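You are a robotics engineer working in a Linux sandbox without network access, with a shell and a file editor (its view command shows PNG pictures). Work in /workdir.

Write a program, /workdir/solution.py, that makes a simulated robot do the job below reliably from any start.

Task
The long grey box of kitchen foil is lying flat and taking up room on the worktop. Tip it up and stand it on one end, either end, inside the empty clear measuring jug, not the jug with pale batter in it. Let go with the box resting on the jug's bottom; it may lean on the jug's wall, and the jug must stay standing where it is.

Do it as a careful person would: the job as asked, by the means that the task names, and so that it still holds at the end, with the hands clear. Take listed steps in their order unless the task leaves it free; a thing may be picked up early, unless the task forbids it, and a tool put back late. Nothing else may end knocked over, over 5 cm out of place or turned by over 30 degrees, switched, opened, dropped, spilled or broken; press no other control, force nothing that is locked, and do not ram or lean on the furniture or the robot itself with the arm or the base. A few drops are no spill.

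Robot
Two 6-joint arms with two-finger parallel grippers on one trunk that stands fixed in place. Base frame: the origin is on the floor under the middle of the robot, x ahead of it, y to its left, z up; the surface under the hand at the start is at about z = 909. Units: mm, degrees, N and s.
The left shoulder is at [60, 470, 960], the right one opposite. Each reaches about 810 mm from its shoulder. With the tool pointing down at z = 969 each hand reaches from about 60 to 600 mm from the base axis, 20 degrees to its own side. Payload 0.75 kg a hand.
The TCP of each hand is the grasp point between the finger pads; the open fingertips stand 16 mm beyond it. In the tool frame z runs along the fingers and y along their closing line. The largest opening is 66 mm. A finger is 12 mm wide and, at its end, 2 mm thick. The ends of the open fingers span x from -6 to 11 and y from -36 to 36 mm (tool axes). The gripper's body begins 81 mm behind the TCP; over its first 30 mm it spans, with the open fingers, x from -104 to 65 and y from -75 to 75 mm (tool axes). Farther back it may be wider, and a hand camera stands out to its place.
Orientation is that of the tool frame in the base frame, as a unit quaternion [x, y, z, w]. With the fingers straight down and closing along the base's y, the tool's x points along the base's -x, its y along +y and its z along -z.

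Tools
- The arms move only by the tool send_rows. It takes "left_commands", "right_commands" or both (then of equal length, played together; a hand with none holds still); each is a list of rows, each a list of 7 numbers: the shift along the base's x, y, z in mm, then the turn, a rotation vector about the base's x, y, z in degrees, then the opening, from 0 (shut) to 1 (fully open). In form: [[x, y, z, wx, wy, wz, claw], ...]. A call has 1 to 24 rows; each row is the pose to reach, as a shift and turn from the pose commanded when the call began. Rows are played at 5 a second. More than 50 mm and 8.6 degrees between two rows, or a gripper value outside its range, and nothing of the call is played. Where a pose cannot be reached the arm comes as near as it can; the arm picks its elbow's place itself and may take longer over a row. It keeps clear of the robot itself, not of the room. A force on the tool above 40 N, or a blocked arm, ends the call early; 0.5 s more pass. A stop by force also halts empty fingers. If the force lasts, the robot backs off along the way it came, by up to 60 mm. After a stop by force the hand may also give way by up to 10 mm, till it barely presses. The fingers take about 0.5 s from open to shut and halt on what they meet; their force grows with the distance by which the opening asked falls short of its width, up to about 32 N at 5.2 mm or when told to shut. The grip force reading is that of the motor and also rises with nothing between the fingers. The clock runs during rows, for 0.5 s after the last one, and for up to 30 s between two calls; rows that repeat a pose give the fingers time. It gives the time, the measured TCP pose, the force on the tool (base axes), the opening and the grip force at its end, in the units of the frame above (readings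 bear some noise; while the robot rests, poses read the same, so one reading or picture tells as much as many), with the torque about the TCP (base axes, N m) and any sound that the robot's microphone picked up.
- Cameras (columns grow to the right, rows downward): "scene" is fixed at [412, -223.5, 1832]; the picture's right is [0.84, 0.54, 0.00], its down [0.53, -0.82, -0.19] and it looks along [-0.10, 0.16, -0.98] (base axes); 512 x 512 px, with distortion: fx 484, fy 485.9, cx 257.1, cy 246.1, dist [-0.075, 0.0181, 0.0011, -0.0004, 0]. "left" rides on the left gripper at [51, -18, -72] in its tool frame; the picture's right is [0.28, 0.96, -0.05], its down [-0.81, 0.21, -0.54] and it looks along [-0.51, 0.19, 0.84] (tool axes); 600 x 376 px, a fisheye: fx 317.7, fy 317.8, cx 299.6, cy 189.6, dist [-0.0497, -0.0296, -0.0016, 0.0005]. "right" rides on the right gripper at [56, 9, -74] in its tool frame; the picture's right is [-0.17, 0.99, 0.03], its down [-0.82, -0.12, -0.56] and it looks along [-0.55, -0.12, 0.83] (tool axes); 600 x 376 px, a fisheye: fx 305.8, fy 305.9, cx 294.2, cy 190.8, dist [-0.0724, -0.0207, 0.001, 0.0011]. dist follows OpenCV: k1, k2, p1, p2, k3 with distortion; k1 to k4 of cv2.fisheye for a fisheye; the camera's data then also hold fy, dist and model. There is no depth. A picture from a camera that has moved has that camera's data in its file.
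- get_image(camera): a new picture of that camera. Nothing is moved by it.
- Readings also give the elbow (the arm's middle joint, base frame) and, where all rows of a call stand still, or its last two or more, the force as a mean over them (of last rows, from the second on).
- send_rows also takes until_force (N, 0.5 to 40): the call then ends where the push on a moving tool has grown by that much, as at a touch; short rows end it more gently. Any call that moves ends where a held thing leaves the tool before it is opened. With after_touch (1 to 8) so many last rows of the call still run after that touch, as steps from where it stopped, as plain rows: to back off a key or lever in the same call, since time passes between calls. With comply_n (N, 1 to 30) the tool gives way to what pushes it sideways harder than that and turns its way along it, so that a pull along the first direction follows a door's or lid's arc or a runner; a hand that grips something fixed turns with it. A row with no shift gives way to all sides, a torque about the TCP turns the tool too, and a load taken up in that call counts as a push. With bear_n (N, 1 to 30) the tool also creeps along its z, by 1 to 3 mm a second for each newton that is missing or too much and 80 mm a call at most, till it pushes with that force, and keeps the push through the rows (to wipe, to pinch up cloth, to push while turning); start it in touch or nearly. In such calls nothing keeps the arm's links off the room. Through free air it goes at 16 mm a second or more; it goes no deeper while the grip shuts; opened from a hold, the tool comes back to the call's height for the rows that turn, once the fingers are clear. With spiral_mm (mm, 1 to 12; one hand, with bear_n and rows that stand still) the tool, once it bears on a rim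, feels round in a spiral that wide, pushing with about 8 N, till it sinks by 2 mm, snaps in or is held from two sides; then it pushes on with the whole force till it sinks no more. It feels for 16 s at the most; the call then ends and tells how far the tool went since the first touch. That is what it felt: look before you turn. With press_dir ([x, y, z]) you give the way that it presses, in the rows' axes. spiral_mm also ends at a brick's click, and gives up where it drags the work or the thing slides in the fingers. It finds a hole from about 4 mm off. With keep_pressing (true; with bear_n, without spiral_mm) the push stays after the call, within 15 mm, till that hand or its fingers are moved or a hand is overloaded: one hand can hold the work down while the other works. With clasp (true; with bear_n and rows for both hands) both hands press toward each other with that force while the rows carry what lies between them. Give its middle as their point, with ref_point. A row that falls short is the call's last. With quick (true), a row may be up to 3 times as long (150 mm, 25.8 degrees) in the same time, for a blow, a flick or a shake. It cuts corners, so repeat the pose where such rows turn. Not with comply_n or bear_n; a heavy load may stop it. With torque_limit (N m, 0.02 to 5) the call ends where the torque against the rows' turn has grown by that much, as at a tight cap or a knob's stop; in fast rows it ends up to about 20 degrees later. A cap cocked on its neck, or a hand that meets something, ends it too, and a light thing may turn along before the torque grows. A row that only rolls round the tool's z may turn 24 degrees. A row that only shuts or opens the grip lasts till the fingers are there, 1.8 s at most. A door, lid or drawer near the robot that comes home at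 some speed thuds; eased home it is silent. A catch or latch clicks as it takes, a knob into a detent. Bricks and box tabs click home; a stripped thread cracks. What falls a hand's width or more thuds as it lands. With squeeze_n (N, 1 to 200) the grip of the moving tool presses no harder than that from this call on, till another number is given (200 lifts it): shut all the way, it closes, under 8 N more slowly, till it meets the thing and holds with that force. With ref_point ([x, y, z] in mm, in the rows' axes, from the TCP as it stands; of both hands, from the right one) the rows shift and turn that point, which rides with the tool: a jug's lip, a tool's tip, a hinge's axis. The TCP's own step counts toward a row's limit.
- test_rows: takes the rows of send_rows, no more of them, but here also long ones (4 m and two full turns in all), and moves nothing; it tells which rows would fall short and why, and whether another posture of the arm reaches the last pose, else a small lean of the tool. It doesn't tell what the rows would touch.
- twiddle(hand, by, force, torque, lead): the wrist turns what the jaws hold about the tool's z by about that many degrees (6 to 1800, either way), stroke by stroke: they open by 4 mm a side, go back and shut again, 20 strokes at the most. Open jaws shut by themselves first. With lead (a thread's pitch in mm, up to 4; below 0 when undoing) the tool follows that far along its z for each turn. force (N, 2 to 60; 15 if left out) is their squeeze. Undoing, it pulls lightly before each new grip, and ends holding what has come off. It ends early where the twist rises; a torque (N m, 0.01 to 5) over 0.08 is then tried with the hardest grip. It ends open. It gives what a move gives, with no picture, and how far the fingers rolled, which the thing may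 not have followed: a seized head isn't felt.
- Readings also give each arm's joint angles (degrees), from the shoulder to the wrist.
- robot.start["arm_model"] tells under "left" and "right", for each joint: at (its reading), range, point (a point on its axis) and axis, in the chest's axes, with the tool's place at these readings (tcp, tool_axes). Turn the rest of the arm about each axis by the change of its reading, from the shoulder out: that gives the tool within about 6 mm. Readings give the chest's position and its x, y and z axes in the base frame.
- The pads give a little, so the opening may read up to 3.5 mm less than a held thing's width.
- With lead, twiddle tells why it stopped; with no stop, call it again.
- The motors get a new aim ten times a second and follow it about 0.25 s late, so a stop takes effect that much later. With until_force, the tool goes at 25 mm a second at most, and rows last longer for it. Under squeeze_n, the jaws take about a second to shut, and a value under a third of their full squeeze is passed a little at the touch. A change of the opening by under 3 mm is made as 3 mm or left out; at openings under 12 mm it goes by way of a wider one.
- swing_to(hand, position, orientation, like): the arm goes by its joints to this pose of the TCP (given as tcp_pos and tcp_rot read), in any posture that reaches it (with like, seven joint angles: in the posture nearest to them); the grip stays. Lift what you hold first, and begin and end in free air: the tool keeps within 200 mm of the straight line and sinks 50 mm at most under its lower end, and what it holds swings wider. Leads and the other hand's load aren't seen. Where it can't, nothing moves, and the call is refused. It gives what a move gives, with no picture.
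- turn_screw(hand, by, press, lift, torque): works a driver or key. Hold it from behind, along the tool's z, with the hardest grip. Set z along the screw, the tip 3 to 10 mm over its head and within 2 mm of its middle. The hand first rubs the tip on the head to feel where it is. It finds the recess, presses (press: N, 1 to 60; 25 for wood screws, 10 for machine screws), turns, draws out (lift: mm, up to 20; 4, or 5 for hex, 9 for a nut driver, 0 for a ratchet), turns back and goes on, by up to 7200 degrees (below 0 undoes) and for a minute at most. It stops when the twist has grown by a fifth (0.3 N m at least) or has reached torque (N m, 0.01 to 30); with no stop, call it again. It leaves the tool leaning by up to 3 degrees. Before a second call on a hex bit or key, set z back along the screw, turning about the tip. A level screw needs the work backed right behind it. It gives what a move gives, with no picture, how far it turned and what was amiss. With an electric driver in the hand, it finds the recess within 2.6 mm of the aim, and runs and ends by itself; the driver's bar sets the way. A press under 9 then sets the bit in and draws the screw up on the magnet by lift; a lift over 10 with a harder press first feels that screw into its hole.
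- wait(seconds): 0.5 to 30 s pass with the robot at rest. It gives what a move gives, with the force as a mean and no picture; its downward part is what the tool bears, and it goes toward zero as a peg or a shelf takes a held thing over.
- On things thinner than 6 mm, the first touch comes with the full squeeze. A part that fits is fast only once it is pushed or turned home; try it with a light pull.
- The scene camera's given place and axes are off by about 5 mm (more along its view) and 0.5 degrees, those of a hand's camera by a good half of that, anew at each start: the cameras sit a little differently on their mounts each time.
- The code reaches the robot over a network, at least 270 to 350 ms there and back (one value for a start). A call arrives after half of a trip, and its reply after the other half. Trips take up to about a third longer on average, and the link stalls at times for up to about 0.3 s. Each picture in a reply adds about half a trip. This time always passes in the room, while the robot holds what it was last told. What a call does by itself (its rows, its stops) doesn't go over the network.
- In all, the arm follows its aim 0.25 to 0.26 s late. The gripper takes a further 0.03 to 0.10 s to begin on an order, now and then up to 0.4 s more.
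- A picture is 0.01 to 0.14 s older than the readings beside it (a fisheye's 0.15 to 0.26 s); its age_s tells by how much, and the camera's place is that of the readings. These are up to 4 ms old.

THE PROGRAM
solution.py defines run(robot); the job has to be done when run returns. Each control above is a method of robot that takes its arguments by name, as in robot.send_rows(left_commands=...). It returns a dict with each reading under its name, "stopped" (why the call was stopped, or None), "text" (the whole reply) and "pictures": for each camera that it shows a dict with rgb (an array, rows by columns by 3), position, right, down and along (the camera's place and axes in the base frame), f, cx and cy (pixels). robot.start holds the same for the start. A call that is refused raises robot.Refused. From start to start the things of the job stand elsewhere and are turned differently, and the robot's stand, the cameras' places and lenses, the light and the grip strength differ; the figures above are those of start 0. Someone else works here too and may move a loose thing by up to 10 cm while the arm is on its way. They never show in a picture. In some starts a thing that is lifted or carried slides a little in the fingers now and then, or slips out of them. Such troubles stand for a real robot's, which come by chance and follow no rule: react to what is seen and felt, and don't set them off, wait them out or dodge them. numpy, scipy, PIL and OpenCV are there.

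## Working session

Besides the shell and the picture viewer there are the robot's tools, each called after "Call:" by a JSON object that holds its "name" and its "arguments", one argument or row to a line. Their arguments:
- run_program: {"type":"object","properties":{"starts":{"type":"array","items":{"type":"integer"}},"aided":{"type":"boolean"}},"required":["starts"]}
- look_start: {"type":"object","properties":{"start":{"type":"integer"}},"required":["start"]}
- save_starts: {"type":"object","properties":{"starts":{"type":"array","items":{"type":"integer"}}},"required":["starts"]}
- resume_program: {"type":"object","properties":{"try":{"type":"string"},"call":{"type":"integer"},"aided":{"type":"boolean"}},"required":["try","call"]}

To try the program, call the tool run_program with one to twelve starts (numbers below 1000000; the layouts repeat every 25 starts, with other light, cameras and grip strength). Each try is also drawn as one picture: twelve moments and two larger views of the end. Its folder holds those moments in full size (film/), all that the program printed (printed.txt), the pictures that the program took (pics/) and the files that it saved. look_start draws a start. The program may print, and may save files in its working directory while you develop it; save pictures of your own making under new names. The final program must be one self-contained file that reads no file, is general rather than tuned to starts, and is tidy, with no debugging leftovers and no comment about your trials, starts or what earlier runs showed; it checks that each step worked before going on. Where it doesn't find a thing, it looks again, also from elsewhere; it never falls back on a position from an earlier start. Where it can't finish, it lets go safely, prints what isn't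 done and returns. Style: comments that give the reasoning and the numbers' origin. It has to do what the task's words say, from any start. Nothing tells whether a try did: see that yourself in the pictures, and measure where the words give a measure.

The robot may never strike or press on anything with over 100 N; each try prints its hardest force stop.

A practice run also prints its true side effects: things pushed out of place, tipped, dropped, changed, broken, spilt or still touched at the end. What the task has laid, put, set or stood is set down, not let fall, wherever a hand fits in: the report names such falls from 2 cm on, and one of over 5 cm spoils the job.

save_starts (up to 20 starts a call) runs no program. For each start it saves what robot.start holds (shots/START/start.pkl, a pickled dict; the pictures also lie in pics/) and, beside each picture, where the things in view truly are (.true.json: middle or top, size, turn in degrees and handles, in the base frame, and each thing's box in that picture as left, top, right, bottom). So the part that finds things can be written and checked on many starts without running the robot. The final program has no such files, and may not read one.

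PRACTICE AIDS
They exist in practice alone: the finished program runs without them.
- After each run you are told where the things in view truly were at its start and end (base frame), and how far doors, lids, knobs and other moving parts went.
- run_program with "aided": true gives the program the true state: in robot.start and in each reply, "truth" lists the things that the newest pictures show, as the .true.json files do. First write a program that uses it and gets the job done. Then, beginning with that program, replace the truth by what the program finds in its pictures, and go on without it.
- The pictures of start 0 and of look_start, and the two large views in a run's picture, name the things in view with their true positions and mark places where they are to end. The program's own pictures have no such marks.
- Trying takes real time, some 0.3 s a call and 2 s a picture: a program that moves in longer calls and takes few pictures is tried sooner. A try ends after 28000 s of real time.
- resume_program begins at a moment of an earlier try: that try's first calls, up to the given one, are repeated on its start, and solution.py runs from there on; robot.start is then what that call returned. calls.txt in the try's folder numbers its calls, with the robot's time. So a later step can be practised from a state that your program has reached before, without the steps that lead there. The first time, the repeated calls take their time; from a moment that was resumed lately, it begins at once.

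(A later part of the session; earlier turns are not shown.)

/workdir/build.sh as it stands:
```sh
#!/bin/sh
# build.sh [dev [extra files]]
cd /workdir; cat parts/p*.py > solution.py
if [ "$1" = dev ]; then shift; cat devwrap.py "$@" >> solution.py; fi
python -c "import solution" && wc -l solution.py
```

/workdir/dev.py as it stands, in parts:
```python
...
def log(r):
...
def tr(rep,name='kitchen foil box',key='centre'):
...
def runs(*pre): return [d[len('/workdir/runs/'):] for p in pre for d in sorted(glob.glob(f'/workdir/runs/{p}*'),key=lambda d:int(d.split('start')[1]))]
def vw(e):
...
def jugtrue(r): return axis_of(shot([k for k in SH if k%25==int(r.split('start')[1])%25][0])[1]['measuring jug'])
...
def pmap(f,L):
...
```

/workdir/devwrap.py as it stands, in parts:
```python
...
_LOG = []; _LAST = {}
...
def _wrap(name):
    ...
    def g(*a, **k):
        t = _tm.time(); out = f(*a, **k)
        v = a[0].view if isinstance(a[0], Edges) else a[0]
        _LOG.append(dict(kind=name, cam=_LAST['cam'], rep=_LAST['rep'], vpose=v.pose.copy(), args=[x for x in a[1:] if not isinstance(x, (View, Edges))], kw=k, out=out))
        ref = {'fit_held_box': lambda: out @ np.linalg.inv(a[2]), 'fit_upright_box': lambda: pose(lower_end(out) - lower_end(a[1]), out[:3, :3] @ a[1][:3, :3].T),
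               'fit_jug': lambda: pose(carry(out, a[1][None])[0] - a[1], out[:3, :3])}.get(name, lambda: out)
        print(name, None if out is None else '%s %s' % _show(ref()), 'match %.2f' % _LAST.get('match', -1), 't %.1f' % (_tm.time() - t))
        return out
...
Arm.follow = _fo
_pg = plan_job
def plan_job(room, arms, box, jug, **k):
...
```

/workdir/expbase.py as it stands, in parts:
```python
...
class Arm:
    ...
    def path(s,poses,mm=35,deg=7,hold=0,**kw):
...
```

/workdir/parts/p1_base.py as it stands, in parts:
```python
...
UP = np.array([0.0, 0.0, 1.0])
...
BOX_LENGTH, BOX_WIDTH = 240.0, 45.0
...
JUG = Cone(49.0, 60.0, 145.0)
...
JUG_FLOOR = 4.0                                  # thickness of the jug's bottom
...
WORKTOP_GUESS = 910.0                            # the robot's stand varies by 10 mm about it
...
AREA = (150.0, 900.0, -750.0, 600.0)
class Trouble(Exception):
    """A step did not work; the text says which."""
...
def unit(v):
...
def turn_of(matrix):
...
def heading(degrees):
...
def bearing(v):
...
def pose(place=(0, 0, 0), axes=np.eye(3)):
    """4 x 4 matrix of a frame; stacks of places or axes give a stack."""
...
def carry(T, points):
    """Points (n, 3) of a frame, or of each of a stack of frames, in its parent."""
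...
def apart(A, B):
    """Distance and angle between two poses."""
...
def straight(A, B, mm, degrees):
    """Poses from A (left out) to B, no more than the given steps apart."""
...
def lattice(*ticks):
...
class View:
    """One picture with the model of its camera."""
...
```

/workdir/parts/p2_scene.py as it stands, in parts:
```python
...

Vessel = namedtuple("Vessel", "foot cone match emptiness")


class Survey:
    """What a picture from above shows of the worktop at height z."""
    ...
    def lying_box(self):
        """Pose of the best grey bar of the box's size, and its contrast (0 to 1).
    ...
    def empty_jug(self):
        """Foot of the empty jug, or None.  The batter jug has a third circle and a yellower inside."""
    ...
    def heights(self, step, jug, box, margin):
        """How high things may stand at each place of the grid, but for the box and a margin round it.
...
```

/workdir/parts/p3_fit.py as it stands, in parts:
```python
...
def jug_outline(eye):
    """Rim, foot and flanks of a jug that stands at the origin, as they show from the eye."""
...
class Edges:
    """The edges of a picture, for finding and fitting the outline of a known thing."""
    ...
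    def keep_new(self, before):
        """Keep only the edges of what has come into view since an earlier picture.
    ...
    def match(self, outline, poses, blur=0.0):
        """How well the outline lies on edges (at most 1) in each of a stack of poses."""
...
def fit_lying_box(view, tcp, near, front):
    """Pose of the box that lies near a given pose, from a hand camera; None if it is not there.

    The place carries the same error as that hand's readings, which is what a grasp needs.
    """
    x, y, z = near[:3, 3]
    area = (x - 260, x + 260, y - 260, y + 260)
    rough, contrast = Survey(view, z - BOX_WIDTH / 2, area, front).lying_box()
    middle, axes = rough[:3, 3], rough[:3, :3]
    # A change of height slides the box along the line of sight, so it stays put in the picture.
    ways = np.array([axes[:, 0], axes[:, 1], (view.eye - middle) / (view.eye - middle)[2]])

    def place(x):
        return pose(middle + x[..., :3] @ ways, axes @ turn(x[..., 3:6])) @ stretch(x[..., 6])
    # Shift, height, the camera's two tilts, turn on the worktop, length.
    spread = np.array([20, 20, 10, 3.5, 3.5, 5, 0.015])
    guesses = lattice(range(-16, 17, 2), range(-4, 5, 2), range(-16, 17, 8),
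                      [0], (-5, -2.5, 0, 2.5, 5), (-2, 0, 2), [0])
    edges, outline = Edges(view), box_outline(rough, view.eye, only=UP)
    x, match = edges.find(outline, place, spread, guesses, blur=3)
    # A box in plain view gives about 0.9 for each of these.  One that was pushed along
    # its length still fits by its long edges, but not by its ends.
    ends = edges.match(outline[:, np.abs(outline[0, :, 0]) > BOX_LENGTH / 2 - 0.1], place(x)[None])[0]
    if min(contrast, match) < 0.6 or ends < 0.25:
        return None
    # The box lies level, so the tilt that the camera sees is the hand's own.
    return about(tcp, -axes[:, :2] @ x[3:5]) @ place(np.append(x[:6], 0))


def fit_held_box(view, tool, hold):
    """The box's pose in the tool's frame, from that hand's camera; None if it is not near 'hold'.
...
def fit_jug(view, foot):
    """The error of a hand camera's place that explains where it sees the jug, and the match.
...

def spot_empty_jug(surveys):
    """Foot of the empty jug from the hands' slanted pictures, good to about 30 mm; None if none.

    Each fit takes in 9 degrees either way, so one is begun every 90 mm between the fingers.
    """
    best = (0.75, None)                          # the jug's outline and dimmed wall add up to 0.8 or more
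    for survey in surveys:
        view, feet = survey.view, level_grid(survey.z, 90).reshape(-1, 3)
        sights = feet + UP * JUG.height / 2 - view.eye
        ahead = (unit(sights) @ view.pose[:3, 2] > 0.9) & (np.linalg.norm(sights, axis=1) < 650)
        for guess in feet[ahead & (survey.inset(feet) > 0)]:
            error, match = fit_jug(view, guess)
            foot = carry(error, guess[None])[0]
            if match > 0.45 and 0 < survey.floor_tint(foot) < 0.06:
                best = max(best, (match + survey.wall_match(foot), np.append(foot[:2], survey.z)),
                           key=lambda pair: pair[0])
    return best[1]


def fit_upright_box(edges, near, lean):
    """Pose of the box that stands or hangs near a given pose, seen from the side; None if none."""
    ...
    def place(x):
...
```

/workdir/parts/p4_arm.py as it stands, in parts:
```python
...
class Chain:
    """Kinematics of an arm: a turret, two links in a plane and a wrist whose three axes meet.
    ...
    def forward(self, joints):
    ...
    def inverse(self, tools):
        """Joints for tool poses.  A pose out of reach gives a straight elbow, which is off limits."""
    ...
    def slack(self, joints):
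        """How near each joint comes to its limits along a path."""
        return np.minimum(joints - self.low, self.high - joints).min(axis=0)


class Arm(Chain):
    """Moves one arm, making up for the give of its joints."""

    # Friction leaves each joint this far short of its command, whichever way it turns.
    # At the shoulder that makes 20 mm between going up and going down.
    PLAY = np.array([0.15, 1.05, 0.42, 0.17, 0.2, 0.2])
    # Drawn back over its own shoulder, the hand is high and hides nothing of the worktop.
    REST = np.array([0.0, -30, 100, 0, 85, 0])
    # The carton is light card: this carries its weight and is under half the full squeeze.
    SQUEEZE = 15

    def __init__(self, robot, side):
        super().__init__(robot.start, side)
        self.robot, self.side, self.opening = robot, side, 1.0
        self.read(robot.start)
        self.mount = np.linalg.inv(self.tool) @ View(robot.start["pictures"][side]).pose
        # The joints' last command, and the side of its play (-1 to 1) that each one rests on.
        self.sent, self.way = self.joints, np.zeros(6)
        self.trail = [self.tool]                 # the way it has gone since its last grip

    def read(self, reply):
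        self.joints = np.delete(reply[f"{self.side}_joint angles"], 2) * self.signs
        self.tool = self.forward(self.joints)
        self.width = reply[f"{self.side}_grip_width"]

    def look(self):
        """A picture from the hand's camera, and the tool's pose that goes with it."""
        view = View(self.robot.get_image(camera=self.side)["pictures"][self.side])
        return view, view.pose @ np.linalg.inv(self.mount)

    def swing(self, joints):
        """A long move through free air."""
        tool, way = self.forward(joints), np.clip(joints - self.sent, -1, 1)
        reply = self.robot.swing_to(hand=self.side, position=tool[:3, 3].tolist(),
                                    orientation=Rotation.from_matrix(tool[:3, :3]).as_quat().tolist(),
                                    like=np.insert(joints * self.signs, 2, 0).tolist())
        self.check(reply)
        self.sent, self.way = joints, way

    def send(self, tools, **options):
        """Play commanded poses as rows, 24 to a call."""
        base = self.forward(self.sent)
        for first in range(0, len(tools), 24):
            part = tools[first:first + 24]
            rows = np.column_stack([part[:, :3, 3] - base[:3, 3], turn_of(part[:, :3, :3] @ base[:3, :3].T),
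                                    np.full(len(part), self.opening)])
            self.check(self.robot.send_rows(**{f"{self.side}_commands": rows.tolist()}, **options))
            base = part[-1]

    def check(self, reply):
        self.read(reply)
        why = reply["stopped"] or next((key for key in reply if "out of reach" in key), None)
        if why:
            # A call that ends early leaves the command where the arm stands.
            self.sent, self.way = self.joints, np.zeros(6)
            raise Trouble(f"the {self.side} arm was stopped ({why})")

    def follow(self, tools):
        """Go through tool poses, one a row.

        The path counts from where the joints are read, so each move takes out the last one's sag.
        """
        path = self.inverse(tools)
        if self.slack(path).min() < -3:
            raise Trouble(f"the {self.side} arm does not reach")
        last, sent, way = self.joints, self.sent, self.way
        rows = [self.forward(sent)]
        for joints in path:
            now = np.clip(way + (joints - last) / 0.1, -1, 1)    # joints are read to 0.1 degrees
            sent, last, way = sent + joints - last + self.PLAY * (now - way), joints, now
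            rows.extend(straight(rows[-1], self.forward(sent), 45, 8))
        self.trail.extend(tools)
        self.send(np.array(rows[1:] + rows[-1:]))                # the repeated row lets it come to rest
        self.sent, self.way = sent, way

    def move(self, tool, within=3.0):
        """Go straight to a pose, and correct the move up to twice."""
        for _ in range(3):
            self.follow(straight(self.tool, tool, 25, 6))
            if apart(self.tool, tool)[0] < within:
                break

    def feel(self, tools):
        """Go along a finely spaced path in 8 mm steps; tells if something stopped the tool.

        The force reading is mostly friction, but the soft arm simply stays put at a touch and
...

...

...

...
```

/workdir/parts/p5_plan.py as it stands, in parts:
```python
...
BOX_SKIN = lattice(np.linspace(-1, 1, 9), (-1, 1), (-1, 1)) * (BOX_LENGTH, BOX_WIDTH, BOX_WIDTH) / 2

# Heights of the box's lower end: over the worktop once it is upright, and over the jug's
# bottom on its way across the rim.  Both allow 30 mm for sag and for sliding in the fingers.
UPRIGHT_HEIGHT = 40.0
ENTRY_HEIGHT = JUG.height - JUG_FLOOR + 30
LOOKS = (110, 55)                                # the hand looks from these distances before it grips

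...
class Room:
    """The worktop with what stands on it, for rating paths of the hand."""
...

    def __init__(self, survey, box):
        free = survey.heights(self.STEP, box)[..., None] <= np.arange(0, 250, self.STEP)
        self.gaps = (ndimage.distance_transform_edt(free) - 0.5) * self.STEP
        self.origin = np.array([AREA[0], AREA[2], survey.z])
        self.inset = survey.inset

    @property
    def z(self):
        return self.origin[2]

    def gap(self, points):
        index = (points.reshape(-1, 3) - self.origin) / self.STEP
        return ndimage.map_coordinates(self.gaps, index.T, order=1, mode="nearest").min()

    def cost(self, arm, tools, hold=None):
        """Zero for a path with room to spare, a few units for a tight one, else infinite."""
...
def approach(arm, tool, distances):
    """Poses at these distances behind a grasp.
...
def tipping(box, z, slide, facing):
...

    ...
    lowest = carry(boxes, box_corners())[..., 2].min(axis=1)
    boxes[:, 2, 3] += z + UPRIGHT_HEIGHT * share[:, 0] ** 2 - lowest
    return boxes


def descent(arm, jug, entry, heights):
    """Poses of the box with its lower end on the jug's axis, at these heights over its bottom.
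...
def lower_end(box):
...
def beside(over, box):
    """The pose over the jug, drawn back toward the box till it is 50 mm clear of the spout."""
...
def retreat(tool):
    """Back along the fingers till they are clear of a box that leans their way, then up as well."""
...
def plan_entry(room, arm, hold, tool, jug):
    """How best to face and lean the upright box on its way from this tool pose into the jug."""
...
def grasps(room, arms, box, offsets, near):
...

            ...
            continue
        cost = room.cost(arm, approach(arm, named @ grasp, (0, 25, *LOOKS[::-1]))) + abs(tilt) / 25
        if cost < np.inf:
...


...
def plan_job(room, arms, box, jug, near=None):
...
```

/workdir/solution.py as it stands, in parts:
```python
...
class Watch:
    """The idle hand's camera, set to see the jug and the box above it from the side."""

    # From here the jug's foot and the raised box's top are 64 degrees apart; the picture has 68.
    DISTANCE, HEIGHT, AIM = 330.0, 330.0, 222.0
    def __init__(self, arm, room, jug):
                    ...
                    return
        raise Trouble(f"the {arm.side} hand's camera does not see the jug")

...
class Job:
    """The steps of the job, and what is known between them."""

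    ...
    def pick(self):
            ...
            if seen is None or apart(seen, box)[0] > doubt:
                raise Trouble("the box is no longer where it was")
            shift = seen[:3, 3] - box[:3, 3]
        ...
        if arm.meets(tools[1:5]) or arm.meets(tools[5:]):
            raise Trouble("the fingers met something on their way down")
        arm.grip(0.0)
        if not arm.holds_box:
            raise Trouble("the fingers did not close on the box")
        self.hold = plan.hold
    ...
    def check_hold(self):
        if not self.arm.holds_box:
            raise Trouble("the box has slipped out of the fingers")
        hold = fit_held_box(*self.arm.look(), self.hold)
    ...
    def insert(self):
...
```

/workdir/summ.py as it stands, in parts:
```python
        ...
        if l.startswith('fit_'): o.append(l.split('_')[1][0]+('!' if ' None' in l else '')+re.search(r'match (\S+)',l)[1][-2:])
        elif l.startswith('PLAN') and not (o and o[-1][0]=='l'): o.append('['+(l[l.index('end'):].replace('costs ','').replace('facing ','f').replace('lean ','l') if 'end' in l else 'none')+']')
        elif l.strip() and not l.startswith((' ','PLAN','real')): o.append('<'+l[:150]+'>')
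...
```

```bash
cd /workdir && python - <<'E'
def sub(f,a,b):
    s=open(f).read();assert s.count(a)==1,(f,a,s.count(a));open(f,'w').write(s.replace(a,b))
f='parts/p4_arm.py'
s=open(f).read()
s=s[:s.index('class Arm(Chain):')]+'''class Arm(Chain):
    """Moves one arm, making up for the give of its joints."""

    # Friction leaves each joint this far short of its command, whichever way it turns.
    # At the shoulder that makes 20 mm between going up and going down.
    PLAY = np.array([0.15, 1.05, 0.42, 0.17, 0.2, 0.2])
    # Drawn back over its own shoulder, the hand is high and hides nothing of the worktop.
    REST = np.array([0.0, -30, 100, 0, 85, 0])
    # The camera is then 420 mm over the worktop and takes in all of the reach ahead of it.
    OUTLOOK = np.array([0.0, -10, 55, 0, 117, 0])
    # The carton is light card: this carries its weight and is under half the full squeeze.
    SQUEEZE = 15

    def __init__(self, robot, side):
        super().__init__(robot.start, side)
        self.robot, self.side, self.opening = robot, side, 1.0
        self.read(robot.start)
        self.mount = np.linalg.inv(self.tool) @ View(robot.start["pictures"][side]).pose
        # The joints' last command, and the side of its play (-1 to 1) that each one rests on.
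        self.sent, self.way = self.joints, np.zeros(6)
        self.trail = [self.tool]                 # the way it has gone since its last grip

    @property
    def holds_box(self):
        # The pads give by up to 3.5 mm, and the box's size varies by some percent.
        return self.opening == 0 and -6 < self.width - BOX_WIDTH < 4

    def read(self, reply):
        self.joints = np.delete(reply[f"{self.side}_joint angles"], 2) * self.signs
        self.tool = self.forward(self.joints)
        self.width = reply[f"{self.side}_grip_width"]

    def check(self, reply):
        self.read(reply)
        why = reply["stopped"] or next((key for key in reply if "out of reach" in key), None)
        if why:
            # A call that ends early leaves the command where the arm stands.
            self.sent, self.way = self.joints, np.zeros(6)
            raise Trouble(f"a move of the {self.side} arm ended early ({why})")

    def look(self):
        """A picture from the hand's camera, and the tool's pose that goes with it."""
        view = View(self.robot.get_image(camera=self.side)["pictures"][self.side])
        return view, view.pose @ np.linalg.inv(self.mount)

    def swing(self, joints):
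        """A long move through free air."""
        tool, way = self.forward(joints), np.clip(joints - self.sent, -1, 1)
        self.check(self.robot.swing_to(hand=self.side, position=tool[:3, 3].tolist(),
                                       orientation=Rotation.from_matrix(tool[:3, :3]).as_quat().tolist(),
                                       like=np.insert(joints * self.signs, 2, 0).tolist()))
        self.sent, self.way = joints, way

    def park(self):
        if np.abs(self.joints - self.REST).max() > 4:
            self.swing(self.REST)

    def pan(self):
        """Pictures of the worktop from straight ahead of the shoulder to beyond the middle."""
        views = []
        for inward in (10, 35, 60):              # 35 degrees of each picture are clear of the fingers
            self.swing(self.OUTLOOK - (inward * np.sign(self.shoulder[1]), 0, 0, 0, 0, 0))
            views.append(self.look()[0])
        self.park()
        return views

    def send(self, commands, **options):
        """Play commanded joints as rows, within the limits of 50 mm, 8.6 degrees and 24 to a call."""
        tools = [self.forward(self.sent)]
        for joints in [*commands, commands[-1]]:                 # the repeated row lets it come to rest
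            tools.extend(straight(tools[-1], self.forward(joints), 45, 8))
        for first in range(1, len(tools), 24):
            base, part = tools[first - 1], np.array(tools[first:first + 24])
            rows = np.column_stack([part[:, :3, 3] - base[:3, 3], turn_of(part[:, :3, :3] @ base[:3, :3].T),
                                    np.full(len(part), self.opening)])
            self.check(self.robot.send_rows(**{f"{self.side}_commands": rows.tolist()}, **options))
        self.sent = commands[-1]

    def follow(self, tools):
        """Go through tool poses, one a row.

        The path counts from where the joints are read, so each move takes out the last one's sag.
        """
        if not self.reaches(tools, spare=-3):
            raise Trouble(f"the {self.side} arm does not reach")
        last, way, commands = self.joints, self.way, [self.sent]
        for joints in self.inverse(tools):
            now = np.clip(way + (joints - last) / 0.1, -1, 1)    # joints are read to 0.1 degrees
            commands.append(commands[-1] + joints - last + self.PLAY * (now - way))
            last, way = joints, now
        self.trail.extend(tools)
        self.send(commands[1:])
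        self.way = way

    def move(self, tool, within):
        """Go straight to a pose, and correct the move up to twice."""
        for _ in range(3):
            far, angle = apart(self.tool, tool)
            if far < within and angle < 2:
                break
            self.follow(straight(self.tool, tool, 25, 6))

    def feel(self, tools):
        """Go along a finely spaced path in 8 mm steps; tells if something stopped the tool.

        The force reading is mostly friction, but the soft arm simply stays put at a touch and
        presses with 0.5 N for each mm that it falls short.  Friction can swallow one step; two
        in a row are a touch, which by then bears about 10 N.
        """
        way, stalls = unit(tools[-1, :3, 3] - tools[0, :3, 3]), 0
        while stalls < 2:
            before = self.tool[:3, 3]
            ahead = tools[(tools[:, :3, 3] - before) @ way >= 8]
            if not len(ahead):
                return False
            self.follow(ahead[:1])
            stalls = stalls + 1 if (self.tool[:3, 3] - before) @ way < 2.5 else 0
        self.send([self.joints])                 # commanded to where it stands, it stops pressing
        return True

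    def retrace(self):
        """Go back to the last grip the way it came."""
        trail = np.array(self.trail)
        here = np.linalg.norm(trail[:, :3, 3] - self.tool[:3, 3], axis=1).argmin()
        self.follow(trail[here::-1])

    def sink(self):
        """Go straight down till what it holds rests on something."""
        self.feel(pose(np.arange(0, -400, -2.0)[:, None] * UP) @ self.tool)

    def grip(self, opening):
        self.opening, self.trail = opening, [self.tool]
        self.send([self.sent] * 2, squeeze_n=self.SQUEEZE)
'''
open(f,'w').write(s)
sub(f,'''        return np.minimum(joints - self.low, self.high - joints).min(axis=0)
''','''        return np.minimum(joints - self.low, self.high - joints).min(axis=0)

    def reaches(self, tools, spare=0):
        return self.slack(self.inverse(tools)).min() >= spare
''')

f='parts/p5_plan.py'
sub(f,'''# Heights of the box's lower end: over the worktop once it is upright, and over the jug's
# bottom on its way across the rim.  Both allow 30 mm for sag and for sliding in the fingers.
UPRIGHT_HEIGHT = 40.0
ENTRY_HEIGHT = JUG.height - JUG_FLOOR + 30
''','''# The upright box is carried this high over the worktop and over the jug's rim.  The arm's sag,
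# the error of its readings and a slide in the fingers may each take 10 mm of it.
CLEARANCE = 40.0
RIM_HEIGHT = JUG.height - JUG_FLOOR              # heights in the jug count from its bottom
ENTRY_HEIGHT = RIM_HEIGHT + CLEARANCE
''')
sub(f,'UPRIGHT_HEIGHT * share','CLEARANCE * share')
sub(f,'''    def __init__(self, survey, box):
        free = survey.heights(self.STEP, box)[..., None] <= np.arange(0, 250, self.STEP)
        self.gaps = (ndimage.distance_transform_edt(free) - 0.5) * self.STEP
        self.origin = np.array([AREA[0], AREA[2], survey.z])
        self.inset = survey.inset

    @property
    def z(self):
        return self.origin[2]

    def gap(self, points):
        index = (points.reshape(-1, 3) - self.origin) / self.STEP
''','''    def __init__(self, survey, jug, box, margin):
        free = survey.heights(self.STEP, jug, box, margin)[..., None] <= np.arange(0, 250, self.STEP)
        self.gaps = (ndimage.distance_transform_edt(free) - 0.5) * self.STEP
        self.z, self.front, self.inset = survey.z, survey.front, survey.inset

    def gap(self, points):
        index = (points.reshape(-1, 3) - (AREA[0], AREA[2], self.z)) / self.STEP
''')
E
cat > parts/p6_job.py <<'E'


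# ---------------------------------------------------------------- the job

class Watch:
    """The idle hand's camera, set to see the jug and the box above it from the side."""

    # From here the jug's foot and the raised box's top are 66 degrees apart; the picture has 68.
    DISTANCE, HEIGHT, AIM = 330.0, 330.0, 225.0

    def __init__(self, arm, room, jug):
        self.arm, self.jug = arm, jug
        for aside in (0, -18, 18, -35, 35):
            tool = self.aimed(bearing(arm.shoulder - jug) + aside)
            if room.cost(arm, tool[None]) < np.inf:
                arm.swing(arm.inverse(tool))
                arm.robot.wait(seconds=1.5)      # the pictures are compared, so it must be at rest
                self.empty, _ = arm.look()
                self.error, self.match = fit_jug(self.empty, jug)
                if self.match > 0.39:
                    return
        raise Trouble(f"the {arm.side} hand's camera does not see the jug")

    def aimed(self, side):
        """The tool pose from which the camera, at this bearing from the jug, has it between the fingers."""
        def axes(z, x):
            y = unit(np.cross(z, x))
            return np.column_stack([np.cross(y, unit(z)), y, unit(z)])
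        eye = self.jug + self.DISTANCE * heading(side) + self.HEIGHT * UP
        camera, along = self.arm.mount[:3, 3], self.arm.mount[:3, 2]
        sight = along * (1, 0, 1) - unit(camera) * (0, 1, 0)
        return pose(eye, axes(self.jug + self.AIM * UP - eye, -UP) @ axes(sight, (1, 0, 0)).T) @ pose(-camera)

    def box(self, near, lean=4.0):
        """The pose of the box, measured against the jug; None if two pictures don't show both."""
        for _ in range(2):
            view, _ = self.arm.look()
            view.pose = np.linalg.inv(self.error) @ view.pose
            edges = Edges(view)
            # The jug has to be within 10 mm of its place.  The box hides up to 40 % of its outline.
            places = pose(self.jug + lattice(*[np.arange(-9, 10, 1.5)] * 2, [0]))
            if edges.match(jug_outline(view.eye - self.jug), places).max() > 0.45 * self.match:
                edges.keep_new(self.empty)
                box = fit_upright_box(edges, near, lean)
                if box is not None:
                    return box
        return None


class Job:
    """The steps of the job, and what is known between them."""

    def __init__(self, robot):
        self.robot = robot
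        self.setbacks = (Trouble, robot.Refused, ValueError)     # the last from fits with nothing to go on
        self.arms = [Arm(robot, side) for side in ("right", "left")]
        self.arm = None                          # the hand that is at the box
        self.room = self.jug = self.watch = None
        self.hold = None                         # the box in the tool's frame, by that hand's camera
        self.seen_hold = None                    # the same by the watch, with the readings' error in it
        self.entry = self.goal = None            # the box's way into the jug, and its pose there

    def attempt(self):
        """One go at the job.  A box that is hemmed in is only fetched to a better place."""
        self.park()
        plan = self.pick(self.find())
        self.arm.follow(plan.path[1:])
        if plan.tips:
            self.bring_over_jug()
            self.lower()
        self.let_go()

    def park(self):
        self.watch = self.goal = None
        for arm in self.arms:
            arm.park()

    def survey(self):
        return Survey(View(self.robot.get_image(camera="scene")["pictures"]["scene"]), WORKTOP_GUESS)

    def find(self):
        """Map the worktop and find the jug; returns the box.  The hands seek what the scene camera misses."""
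        for _ in range(3):
            survey = self.survey()
            (box, contrast), jug = survey.lying_box(), survey.empty_jug()
            if contrast > 0.6 and jug is not None:
                margin = 9                       # takes in the box's shadow and glossy sides
                break
        else:
            others = [Survey(view, survey.z, front=survey.front) for arm in self.arms for view in arm.pan()]
            if contrast <= 0.6:
                # The nearer view is the better: 4 degrees of error make 35 mm at half a metre.
                finds = [(*other.lying_box(), other.view.eye) for other in others]
                box, contrast, _ = max(finds, key=lambda f: f[1] - np.linalg.norm(f[0][:3, 3] - f[2]) / 2000)
                margin = 45
            else:
                margin = 9
            if contrast <= 0.6:
                raise Trouble("no camera shows the foil box lying on the worktop")
            jug = spot_empty_jug(others) if jug is None else jug
            if jug is None:
                raise Trouble("no camera shows the empty jug")
        # From above, a box that stands in the jug looks much like one that lies across it.
        if np.linalg.norm((carry(box, BOX_SKIN) - jug)[:, :2], axis=1).min() < JUG.foot - margin - 10:
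            raise Trouble("the box is in or on the jug")
        self.room, self.jug = Room(survey, jug, box, margin), jug
        return box

    def pick(self, box):
        """Grip the box, looking for it anew on the way down; returns the plan that goes with the grip."""
        plan = plan_job(self.room, self.arms, box, self.jug)
        self.arm = arm = plan.arm
        above = approach(arm, plan.path[0], np.linspace(190, LOOKS[0], 9))
        arm.swing(arm.inverse(next(tool for tool in above if arm.reaches(tool[None]))))
        for distance in LOOKS:
            arm.move(approach(arm, plan.path[0], [distance])[0], within=6)
            view, tool = arm.look()
            seen = fit_lying_box(view, tool[:3, 3], box, self.room.front)
            # At the first look the hand is still high enough to go sideways after the box.
            if seen is None or apart(seen, box)[0] > (70 if distance == LOOKS[0] else 15):
                raise Trouble("the box is no longer where it was")
            # From now on the worktop's height is the one that goes with this arm's readings.
            box = seen
            self.room.z = self.jug[2] = box[2, 3] - BOX_WIDTH / 2
            plan = plan_job(self.room, [arm], box, self.jug, near=plan.path[0])
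            arm.move(approach(arm, plan.path[0], [distance - 7])[0], within=distance / 5 - 8)
        # The fingertips would meet the box's top 35 mm before the grasp.
        if arm.feel(approach(arm, plan.path[0], range(48, 10, -1))):
            raise Trouble("the fingers met something on their way down")
        arm.move(plan.path[0], within=4)
        arm.grip(0.0)
        if not arm.holds_box:
            raise Trouble("the fingers did not close on the box")
        self.hold = plan.hold
        return plan

    def check_hold(self):
        """See that the box is still in the fingers, and how far it has slid."""
        if not self.arm.holds_box:
            raise Trouble("the box has slipped out of the fingers")
        hold = fit_held_box(*self.arm.look(), self.hold)
        self.hold = self.seen_hold = self.hold if hold is None else hold
        if np.linalg.inv(self.hold)[0, 3] > BOX_LENGTH / 2 - 10:
            raise Trouble("the box has slid till the fingers are at its very end")

    def choose_entry(self):
        _, self.entry = plan_entry(self.room, self.arm, self.seen_hold, self.arm.tool, self.jug)
        if self.entry is None:
            raise Trouble("the box can't be brought into the jug as it is held")
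        self.goal = descent(self.arm, self.jug, self.entry, [0])[0]

    def way_in(self, heights):
        """Tool poses that have the box's lower end on the jug's axis at these heights."""
        return descent(self.arm, self.jug, self.entry, heights) @ np.linalg.inv(self.seen_hold)

    def bring_over_jug(self):
        arm = self.arm
        self.check_hold()
        # The arm may hide the jug by now; one seen farther off than things get moved is the other jug.
        jug = self.survey().empty_jug()
        if jug is not None and 20 < np.linalg.norm((jug - self.jug)[:2]) < 130:
            raise Trouble("the jug is no longer where it was")
        self.watch = Watch(next(other for other in self.arms if other is not arm), self.room, self.jug)
        self.choose_entry()
        over = descent(arm, self.jug, self.entry, [ENTRY_HEIGHT])[0]
        arm.move(beside(over, arm.tool @ self.hold) @ np.linalg.inv(self.hold), within=8)
        self.check_hold()
        arm.move(self.way_in([ENTRY_HEIGHT])[0], within=8)
        self.measure()

    def measure(self):
        """Take the hold from the watching camera; returns how far the lower end is off the jug's axis."""
        # Each fit starts from the hand's own view of the hold, so that errors don't add up.
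        box = self.watch.box(self.arm.tool @ self.hold)
        if box is None:
            raise Trouble("the box is not seen over the jug, or the jug has moved")
        self.seen_hold = np.linalg.inv(self.arm.tool) @ box
        return np.linalg.norm((lower_end(box) - self.jug)[:2])

    def centre(self, height):
        """Bring the lower end onto the jug's axis.  Its corners have 25 mm of play at the rim, 15 below."""
        for _ in range(4):
            if height > RIM_HEIGHT and self.room.cost(self.arm, self.way_in(np.linspace(height, -10, 10))) > 2:
                self.choose_entry()
            self.arm.move(self.way_in([height])[0], within=4)
            if self.measure() < 9:
                return
        raise Trouble("the box does not come to the middle of the jug")

    def lower(self):
        """Lower the box through the jug's mouth till it rests on the bottom."""
        self.centre(RIM_HEIGHT + 18)
        if self.arm.feel(self.way_in(np.arange(RIM_HEIGHT + 18, RIM_HEIGHT - 25, -1))):
            raise Trouble("the box met the jug's rim")
        self.centre(85)
        self.arm.follow(self.way_in(range(70, 19, -10)))
        # Till 40 mm past the expected touch, the fingers stay above the rim.
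        if not self.arm.feel(self.way_in(range(20, -40, -1))):
            raise Trouble("the box did not meet the jug's bottom")

    def let_go(self):
        """Open the fingers and take the hand away."""
        arm = self.arm
        arm.grip(1.0)
        if arm.width < BOX_WIDTH + 10:
            raise Trouble("the fingers did not open")
        ways = retreat(arm.tool), approach(arm, arm.tool, np.linspace(10, LOOKS[0], 6))
        arm.follow(next((way for way in ways if arm.reaches(way)), ways[1][:4]))
        arm.park()
        self.arm = None

    def withdraw(self):
        """After a setback: set the box down if it is held, best where it lay, and let go."""
        arm = self.arm
        for set_down in (arm.retrace, arm.retrace, arm.sink) if arm else ():
            try:
                if arm.holds_box:
                    set_down()
                return self.let_go()
            except self.setbacks as why:
                print(f"Setback while letting go: {why}")
        if arm:
            raise Trouble(f"the {arm.side} hand can't be taken clear")

    def is_done(self):
        """Whether the watching camera sees the box stand on the bottom of the unmoved jug."""
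        if self.goal is None:
            return False
        box = self.watch.box(self.goal, lean=8)  # against the wall it leans by up to 16 degrees
        return box is not None and np.linalg.norm(lower_end(box) - lower_end(self.goal)) < 35


def run(robot):
    job = Job(robot)
    done = False
    try:
        for _ in range(6):
            try:
                job.attempt()
            except job.setbacks as why:
                print(f"Setback: {why}")
                job.withdraw()
            done = job.is_done()
            if done:
                break
        job.park()
    except job.setbacks as why:
        print(f"Stopped: {why}")
    print("Done: the foil box stands in the empty jug." if done else
          "Not done: the foil box is not seen standing in the empty jug.")
E
python - <<'E'
s=open('/workdir/devwrap.py').read()
s=s.replace("'fit_jug': lambda: pose(carry(out, a[1][None])[0] - a[1], out[:3, :3])}","'fit_jug': lambda: pose(carry(out[0], a[1][None])[0] - a[1], out[0][:3, :3])}")
s=s.replace("_pg = plan_job","""_grip = Arm.grip
def _g(s, o):
    _grip(s, o)
    if o == 0 and s.holds_box: s.look(); _LOG[-1]['tag'] = 'gripped'
Arm.grip = _g
_feel = Arm.feel
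def _fe(s, tools):
    n = len(_LOG); out = _feel(s, tools); way = unit(tools[-1, :3, 3] - tools[0, :3, 3])
    print('FEEL', out, *['%.0f' % ((s.forward(e['q']) - s.forward(e['q0']))[:3, 3] @ way) for e in _LOG[n:]]); return out
Arm.feel = _fe
_pg = plan_job""")
open('/workdir/devwrap.py','w').write(s)
s=open('/workdir/summ.py').read()
s=s.replace("        elif l.startswith('PLAN')","        elif l.startswith('FEEL'): o.append('{'+l[5]+' '+' '.join(l.split()[2:])+'}')\n        elif l.startswith('Done'): o.append('DONE')\n        elif l.startswith('PLAN')")
open('/workdir/summ.py','w').write(s)
E
./build.sh dev
cat > t16.py <<'E'
from dev import *
def one(r):
    o=[];L=log(r);C=Chain(L[0]['rep'],'right');n=0
    for e in L:
        if e['kind']=='move':q=e['q'];held=e['held']
        if e['kind']=='fit_held_box' and e['out'] is not None:H=e['out']
        if e['kind']=='fit_jug':
            o=[];J=e['args'][0];v0=vw(e);Jt=np.array(tr(e['rep'],'measuring jug','top')['top'])-4*UP
            a=heading(bearing(J-v0.eye));F=np.array([a,np.cross(UP,a),UP]);err,m0=fit_jug(v0,J)
        if e['kind']=='fit_upright_box':
            b=tr(e['rep']);c=np.array(b['centre'])-Jt
            v=View(e['rep']['pictures'][e['cam']]);v.pose=np.linalg.inv(err)@v.pose;ed=Edges(v)
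            P=lattice(*[np.arange(-9, 10, 1.5)] * 2, [0]);O=jug_outline(v.eye-J)
            st=ed.match(O,pose(J+P)).max()/m0;fa=max(ed.match(O,pose(J+P+30*h)).max() for h in heading(np.arange(0,360,60.)))/m0
            ed.keep_new(v0)
            B=fit_upright_box(ed,C.forward(q)@H,4.0) if held else fit_upright_box(ed,e['args'][0],8.)
            o.append('%s %.2f/%.2f'%(None if B is None else (F@(B[:3,3]-J-c)).round().astype(int),st,fa))
    print(r[4:],*o,flush=True)
pmap(one,runs(*sys.argv[1:]))
E
python t16.py 008 009 | tr -s ' '
```

```text
1350 solution.py
start0 [ 0 -2 0] 0.98/0.48 [ 1 -2 0] 0.88/0.45 [ 5 -1 -1] 0.85/0.41 [ 4 -1 -3] 0.80/0.43 [ 7 3 -2] 0.72/0.37
start1 [-4 -3 1] 0.95/0.42 [-4 -3 1] 0.90/0.42 [-9 -3 4] 0.84/0.32 [-3 -1 0] 0.73/0.37 [-1 -1 -1] 0.66/0.32
start2 [ 9 -1 -3] 0.85/0.42 [ 7 -1 -3] 0.87/0.45 [10 -1 -4] 0.82/0.37 [11 0 -7] 0.75/0.36 [ 9 0 -7] 0.67/0.33
start3 [-2 -3 2] 1.00/0.55 [-2 -3 1] 0.94/0.45 [-4 -2 1] 0.86/0.33 [-5 -1 2] 0.73/0.31 [-5 -1 2] 0.79/0.36
start4 [3 1 1] 1.04/0.44 [ 7 0 -1] 1.01/0.38 [4 0 2] 1.02/0.36 [ 4 -1 2] 1.01/0.36
start6 [ 1 -1 -1] 0.85/0.45 [ 1 -2 0] 0.84/0.46 [ 3 -1 2] 0.84/0.36 [ 7 0 -4] 0.69/0.35 [ 5 0 -4] 0.71/0.36
start7 [-1 -2 0] 1.03/0.46 [-4 -3 0] 0.96/0.38 [-5 -2 1] 0.96/0.36 [-5 -2 1] 0.61/0.36 [-4 -2 1] 0.75/0.28
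start8 [ 3 0 -1] 0.99/0.34 [ 1 1 -1] 0.93/0.35 [-6 -1 4] 0.86/0.31 [-5 0 2] 0.68/0.34 [ 0 -1 0] 0.73/0.33
start9 [-1 -3 -1] 0.96/0.53 [ 0 -2 -1] 0.88/0.48 [-2 -2 -2] 0.91/0.43 [-1 0 -3] 0.59/0.31 [-5 0 -1] 0.69/0.33
start10 [ 6 0 -3] 0.95/0.51 [ 6 0 -2] 0.93/0.50 [ 9 0 -3] 0.92/0.42 [13 0 -6] 0.72/0.44 [ 2 1 -3] 0.70/0.35
start11 [ 2 -1 -2] 0.94/0.59 [ 0 1 -2] 0.95/0.55 [-8 0 5] 0.93/0.43 [-12 0 2] 0.82/0.44 [ 2 0 -1] 0.83/0.39
start12 [ 3 -1 -4] 1.01/0.46 [ 2 -1 -4] 0.93/0.44 [ 3 -2 -2] 0.87/0.36 [-1 0 -2] 0.70/0.41 [ 3 0 -4] 0.71/0.36
start13 [4 0 0] 1.00/0.48 [5 1 1] 0.98/0.45 [3 0 1] 0.94/0.37 [ 6 -1 -1] 0.82/0.41 [ 3 0 -1] 0.85/0.45
start14 [4 0 0] 0.90/0.47 [3 0 1] 0.84/0.47 [2 0 1] 0.79/0.39 [ 2 0 -1] 0.69/0.38 [ 3 1 -1] 0.67/0.35
start15 [2 0 0] 0.95/0.38 [ 3 -1 0] 0.92/0.36 [2 0 1] 0.85/0.32 [ 3 0 -3] 0.69/0.28 [ 3 -1 -1] 0.77/0.31
start16 [-2 0 0] 0.99/0.61 [-1 0 0] 0.90/0.50 [0 0 0] 0.81/0.37 [1 0 0] 0.72/0.47 [ 3 0 -1] 0.73/0.42
start17 [ 6 -1 -4] 0.93/0.40 [ 6 -2 -3] 0.89/0.37 [-3 -2 0] 0.86/0.33 [ 1 -2 -4] 0.58/0.50
start18 [10 -2 -2] 0.90/0.53 [ 9 -1 -2] 0.88/0.51 [12 -1 -6] 0.79/0.43 [12 0 -8] 0.67/0.34 [-4 5 -3] 0.76/0.46
start26 [ 5 0 -1] 1.02/0.51 [ 4 0 -1] 0.98/0.51 [ 6 1 -2] 0.93/0.37 [ 2 0 -2] 0.74/0.44 [ 5 0 -3] 0.82/0.42
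start19 [3 0 1] 0.96/0.45 [6 0 0] 0.90/0.45 [2 0 1] 0.80/0.45 [ 3 0 -1] 0.73/0.37 [ 5 1 -3] 0.71/0.40
start29 [6 2 0] 0.96/0.36 [ 4 -1 0] 0.95/0.35 [4 1 0] 0.90/0.32 [-2 -1 1] 0.75/0.37 [ 1 0 -1] 0.77/0.32
start30 [14 0 -1] 0.88/0.46 [ 8 0 -3] 0.91/0.46 [ 1 0 -2] 0.85/0.39 [ 7 0 -5] 0.69/0.46 [ 9 2 -7] 0.73/0.38
start33 [ 4 0 -1] 1.01/0.40 [ 2 0 -2] 0.91/0.33 [-6 -1 3] 0.83/0.28 [-1 0 0] 0.71/0.29 [ 3 -1 -1] 0.74/0.29
start34 [ 4 1 -1] 0.98/0.52 [ 3 0 -2] 1.00/0.54 [0 0 0] 0.94/0.46 [ 1 0 -1] 0.77/0.42 [ 3 1 -1] 0.79/0.40
```

```bash
cd /workdir && python - <<'E'
f='parts/p6_job.py'
s=open(f).read()
s=s.replace("The box hides up to 40 % of its outline.","The box hides up to a third of its outline.").replace("> 0.45 * self.match","> 0.55 * self.match")
a=s.index('    def find(self):');b=s.index('    def check_hold(self):')
s=s[:a]+'''    def find(self):
        """Find the jug and map the worktop; returns the box.  The hands seek what the scene camera misses."""
        margin = 9                               # takes in the box's shadow and glossy sides
        for _ in range(3):
            survey = self.survey()
            (box, contrast), jug = survey.lying_box(), survey.empty_jug()
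            if contrast > BOX_CONTRAST and jug is not None:
                break
        else:
            others = [Survey(view, survey.z, front=survey.front) for arm in self.arms for view in arm.pan()]
            if contrast <= BOX_CONTRAST:
                box, margin = spot_lying_box(others), 45
            if box is None:
                raise Trouble("no camera shows the foil box lying on the worktop")
            if jug is None:
                jug = spot_empty_jug(others)
            if jug is None:
                raise Trouble("no camera shows the empty jug")
        self.room, self.jug = Room(survey, jug, box, margin), jug
        return box

    def aim(self, plan, distance, doubt):
        """Look at the box from this far before the grasp; returns the plan made anew for what is seen."""
        arm, expected = self.arm, plan.path[0] @ plan.hold
        arm.move(approach(arm, plan.path[0], [distance])[0], within=6)
        view, tool = arm.look()
        box = fit_lying_box(view, tool[:3, 3], expected, self.room.front)
        if box is None or apart(box, expected)[0] > doubt:
            raise Trouble("the box is no longer where it was")
        # From now on the worktop's height is the one that goes with this arm's readings.
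        self.room.z = self.jug[2] = box[2, 3] - BOX_WIDTH / 2
        return plan_job(self.room, [arm], box, self.jug, near=plan.path[0])

    def pick(self, box):
        """Grip the box, looking for it twice on the way down; returns the plan that goes with the grip."""
        plan = plan_job(self.room, self.arms, box, self.jug)
        self.arm = arm = plan.arm
        above = approach(arm, plan.path[0], np.linspace(FAR_LOOK + 80, FAR_LOOK, 9))
        arm.swing(arm.inverse(next(tool for tool in above if arm.reaches(tool[None]))))
        # At the far look the hand is still high enough to go sideways after the box.
        plan = self.aim(plan, FAR_LOOK, doubt=70)
        arm.move(approach(arm, plan.path[0], [FAR_LOOK - 20])[0], within=10)
        plan = self.aim(plan, NEAR_LOOK, doubt=15)
        # Fingertips that miss the box's sides would meet its top 35 mm before the grasp.
        down = approach(arm, plan.path[0], range(48, 10, -1))
        arm.move(down[0], within=3)
        if arm.feel(down):
            raise Trouble("the fingers met something on their way down")
        arm.move(plan.path[0], within=4)
        arm.grip(0.0)
        if not arm.holds_box:
            raise Trouble("the fingers did not close on the box")
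        self.hold = plan.hold
        return plan

'''+s[b:]
open(f,'w').write(s)
def sub(f,a,b):
    s=open(f).read();assert s.count(a)==1,(f,a,s.count(a));open(f,'w').write(s.replace(a,b))
f='parts/p5_plan.py'
sub(f,'LOOKS = (110, 55)                                #','FAR_LOOK, NEAR_LOOK = 110, 55                    #')
sub(f,'(0, 25, *LOOKS[::-1])','(0, 25, NEAR_LOOK, FAR_LOOK)')
sub('parts/p6_job.py','LOOKS[0]','FAR_LOOK')
f='parts/p3_fit.py'
sub(f,'if min(contrast, match) < 0.6 or ends < 0.25:','if contrast < BOX_CONTRAST or match < 0.6 or ends < 0.25:')
sub(f,'def spot_empty_jug(','''def spot_lying_box(surveys):
    """Pose of the box from the hands' slanted pictures, good to about 30 mm; None if none."""
    best = (0, None)
    for survey in surveys:
        box, contrast = survey.lying_box()
        if contrast > BOX_CONTRAST:
            # The error of the camera's aim grows with the distance, so the nearer view wins.
            best = max(best, (contrast - apart(box, survey.view.pose)[0] / 2000, box), key=lambda pair: pair[0])
    return best[1]


def spot_empty_jug(''')
sub('parts/p2_scene.py','Vessel = namedtuple("Vessel", "foot cone match emptiness")\n','Vessel = namedtuple("Vessel", "foot cone match emptiness")\nBOX_CONTRAST = 0.6                               # the box gives 0.75 to 0.95, other grey things about 0.5\n')
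E
./build.sh dev
cat > t15.py <<'E'
from dev import *
def one(r):
    L=[e for e in log(r) if e['kind']=='pic'];J=jugtrue(r);S0=Survey(vw(L[0]),910.);B=np.array(tr(L[0]['rep'])['centre']);t=time.time()
    O=[Survey(vw(e),910.,front=S0.front) for e in L[1:]];b=spot_lying_box(O);j=spot_empty_jug(O)
    print(r,b[:3,3]-B,None if j is None else j-J,'%.0f s'%(time.time()-t),flush=True)
pmap(one,runs('011'))
E
python t15.py
```

```text
1361 solution.py
011_start3 [7.  3.  2.5] [ 2.3 -7.5  3. ] 47 s
011_start0 [-15.   16.    1.5] [-20.5   3.8   1. ] 53 s
011_start8 [ -5.  -12.    6.5] [ 2.7 -3.5  7. ] 49 s
011_start11 [  3.  -28.    0.5] [ 26.8 -17.5   1. ] 50 s
011_start14 [11.  -3.  -8.5] [ 8.4 11.5 -9. ] 51 s
011_start17 [ 7.   1.  -2.5] [ 3.2  6.3 -2. ] 44 s
011_start29 [18.  -8.  -3.5] [ 30.9 -21.7  -4. ] 46 s
011_start26 [-21.  -18.   -4.5] [ 13.5 -30.3  -4. ] 47 s
```

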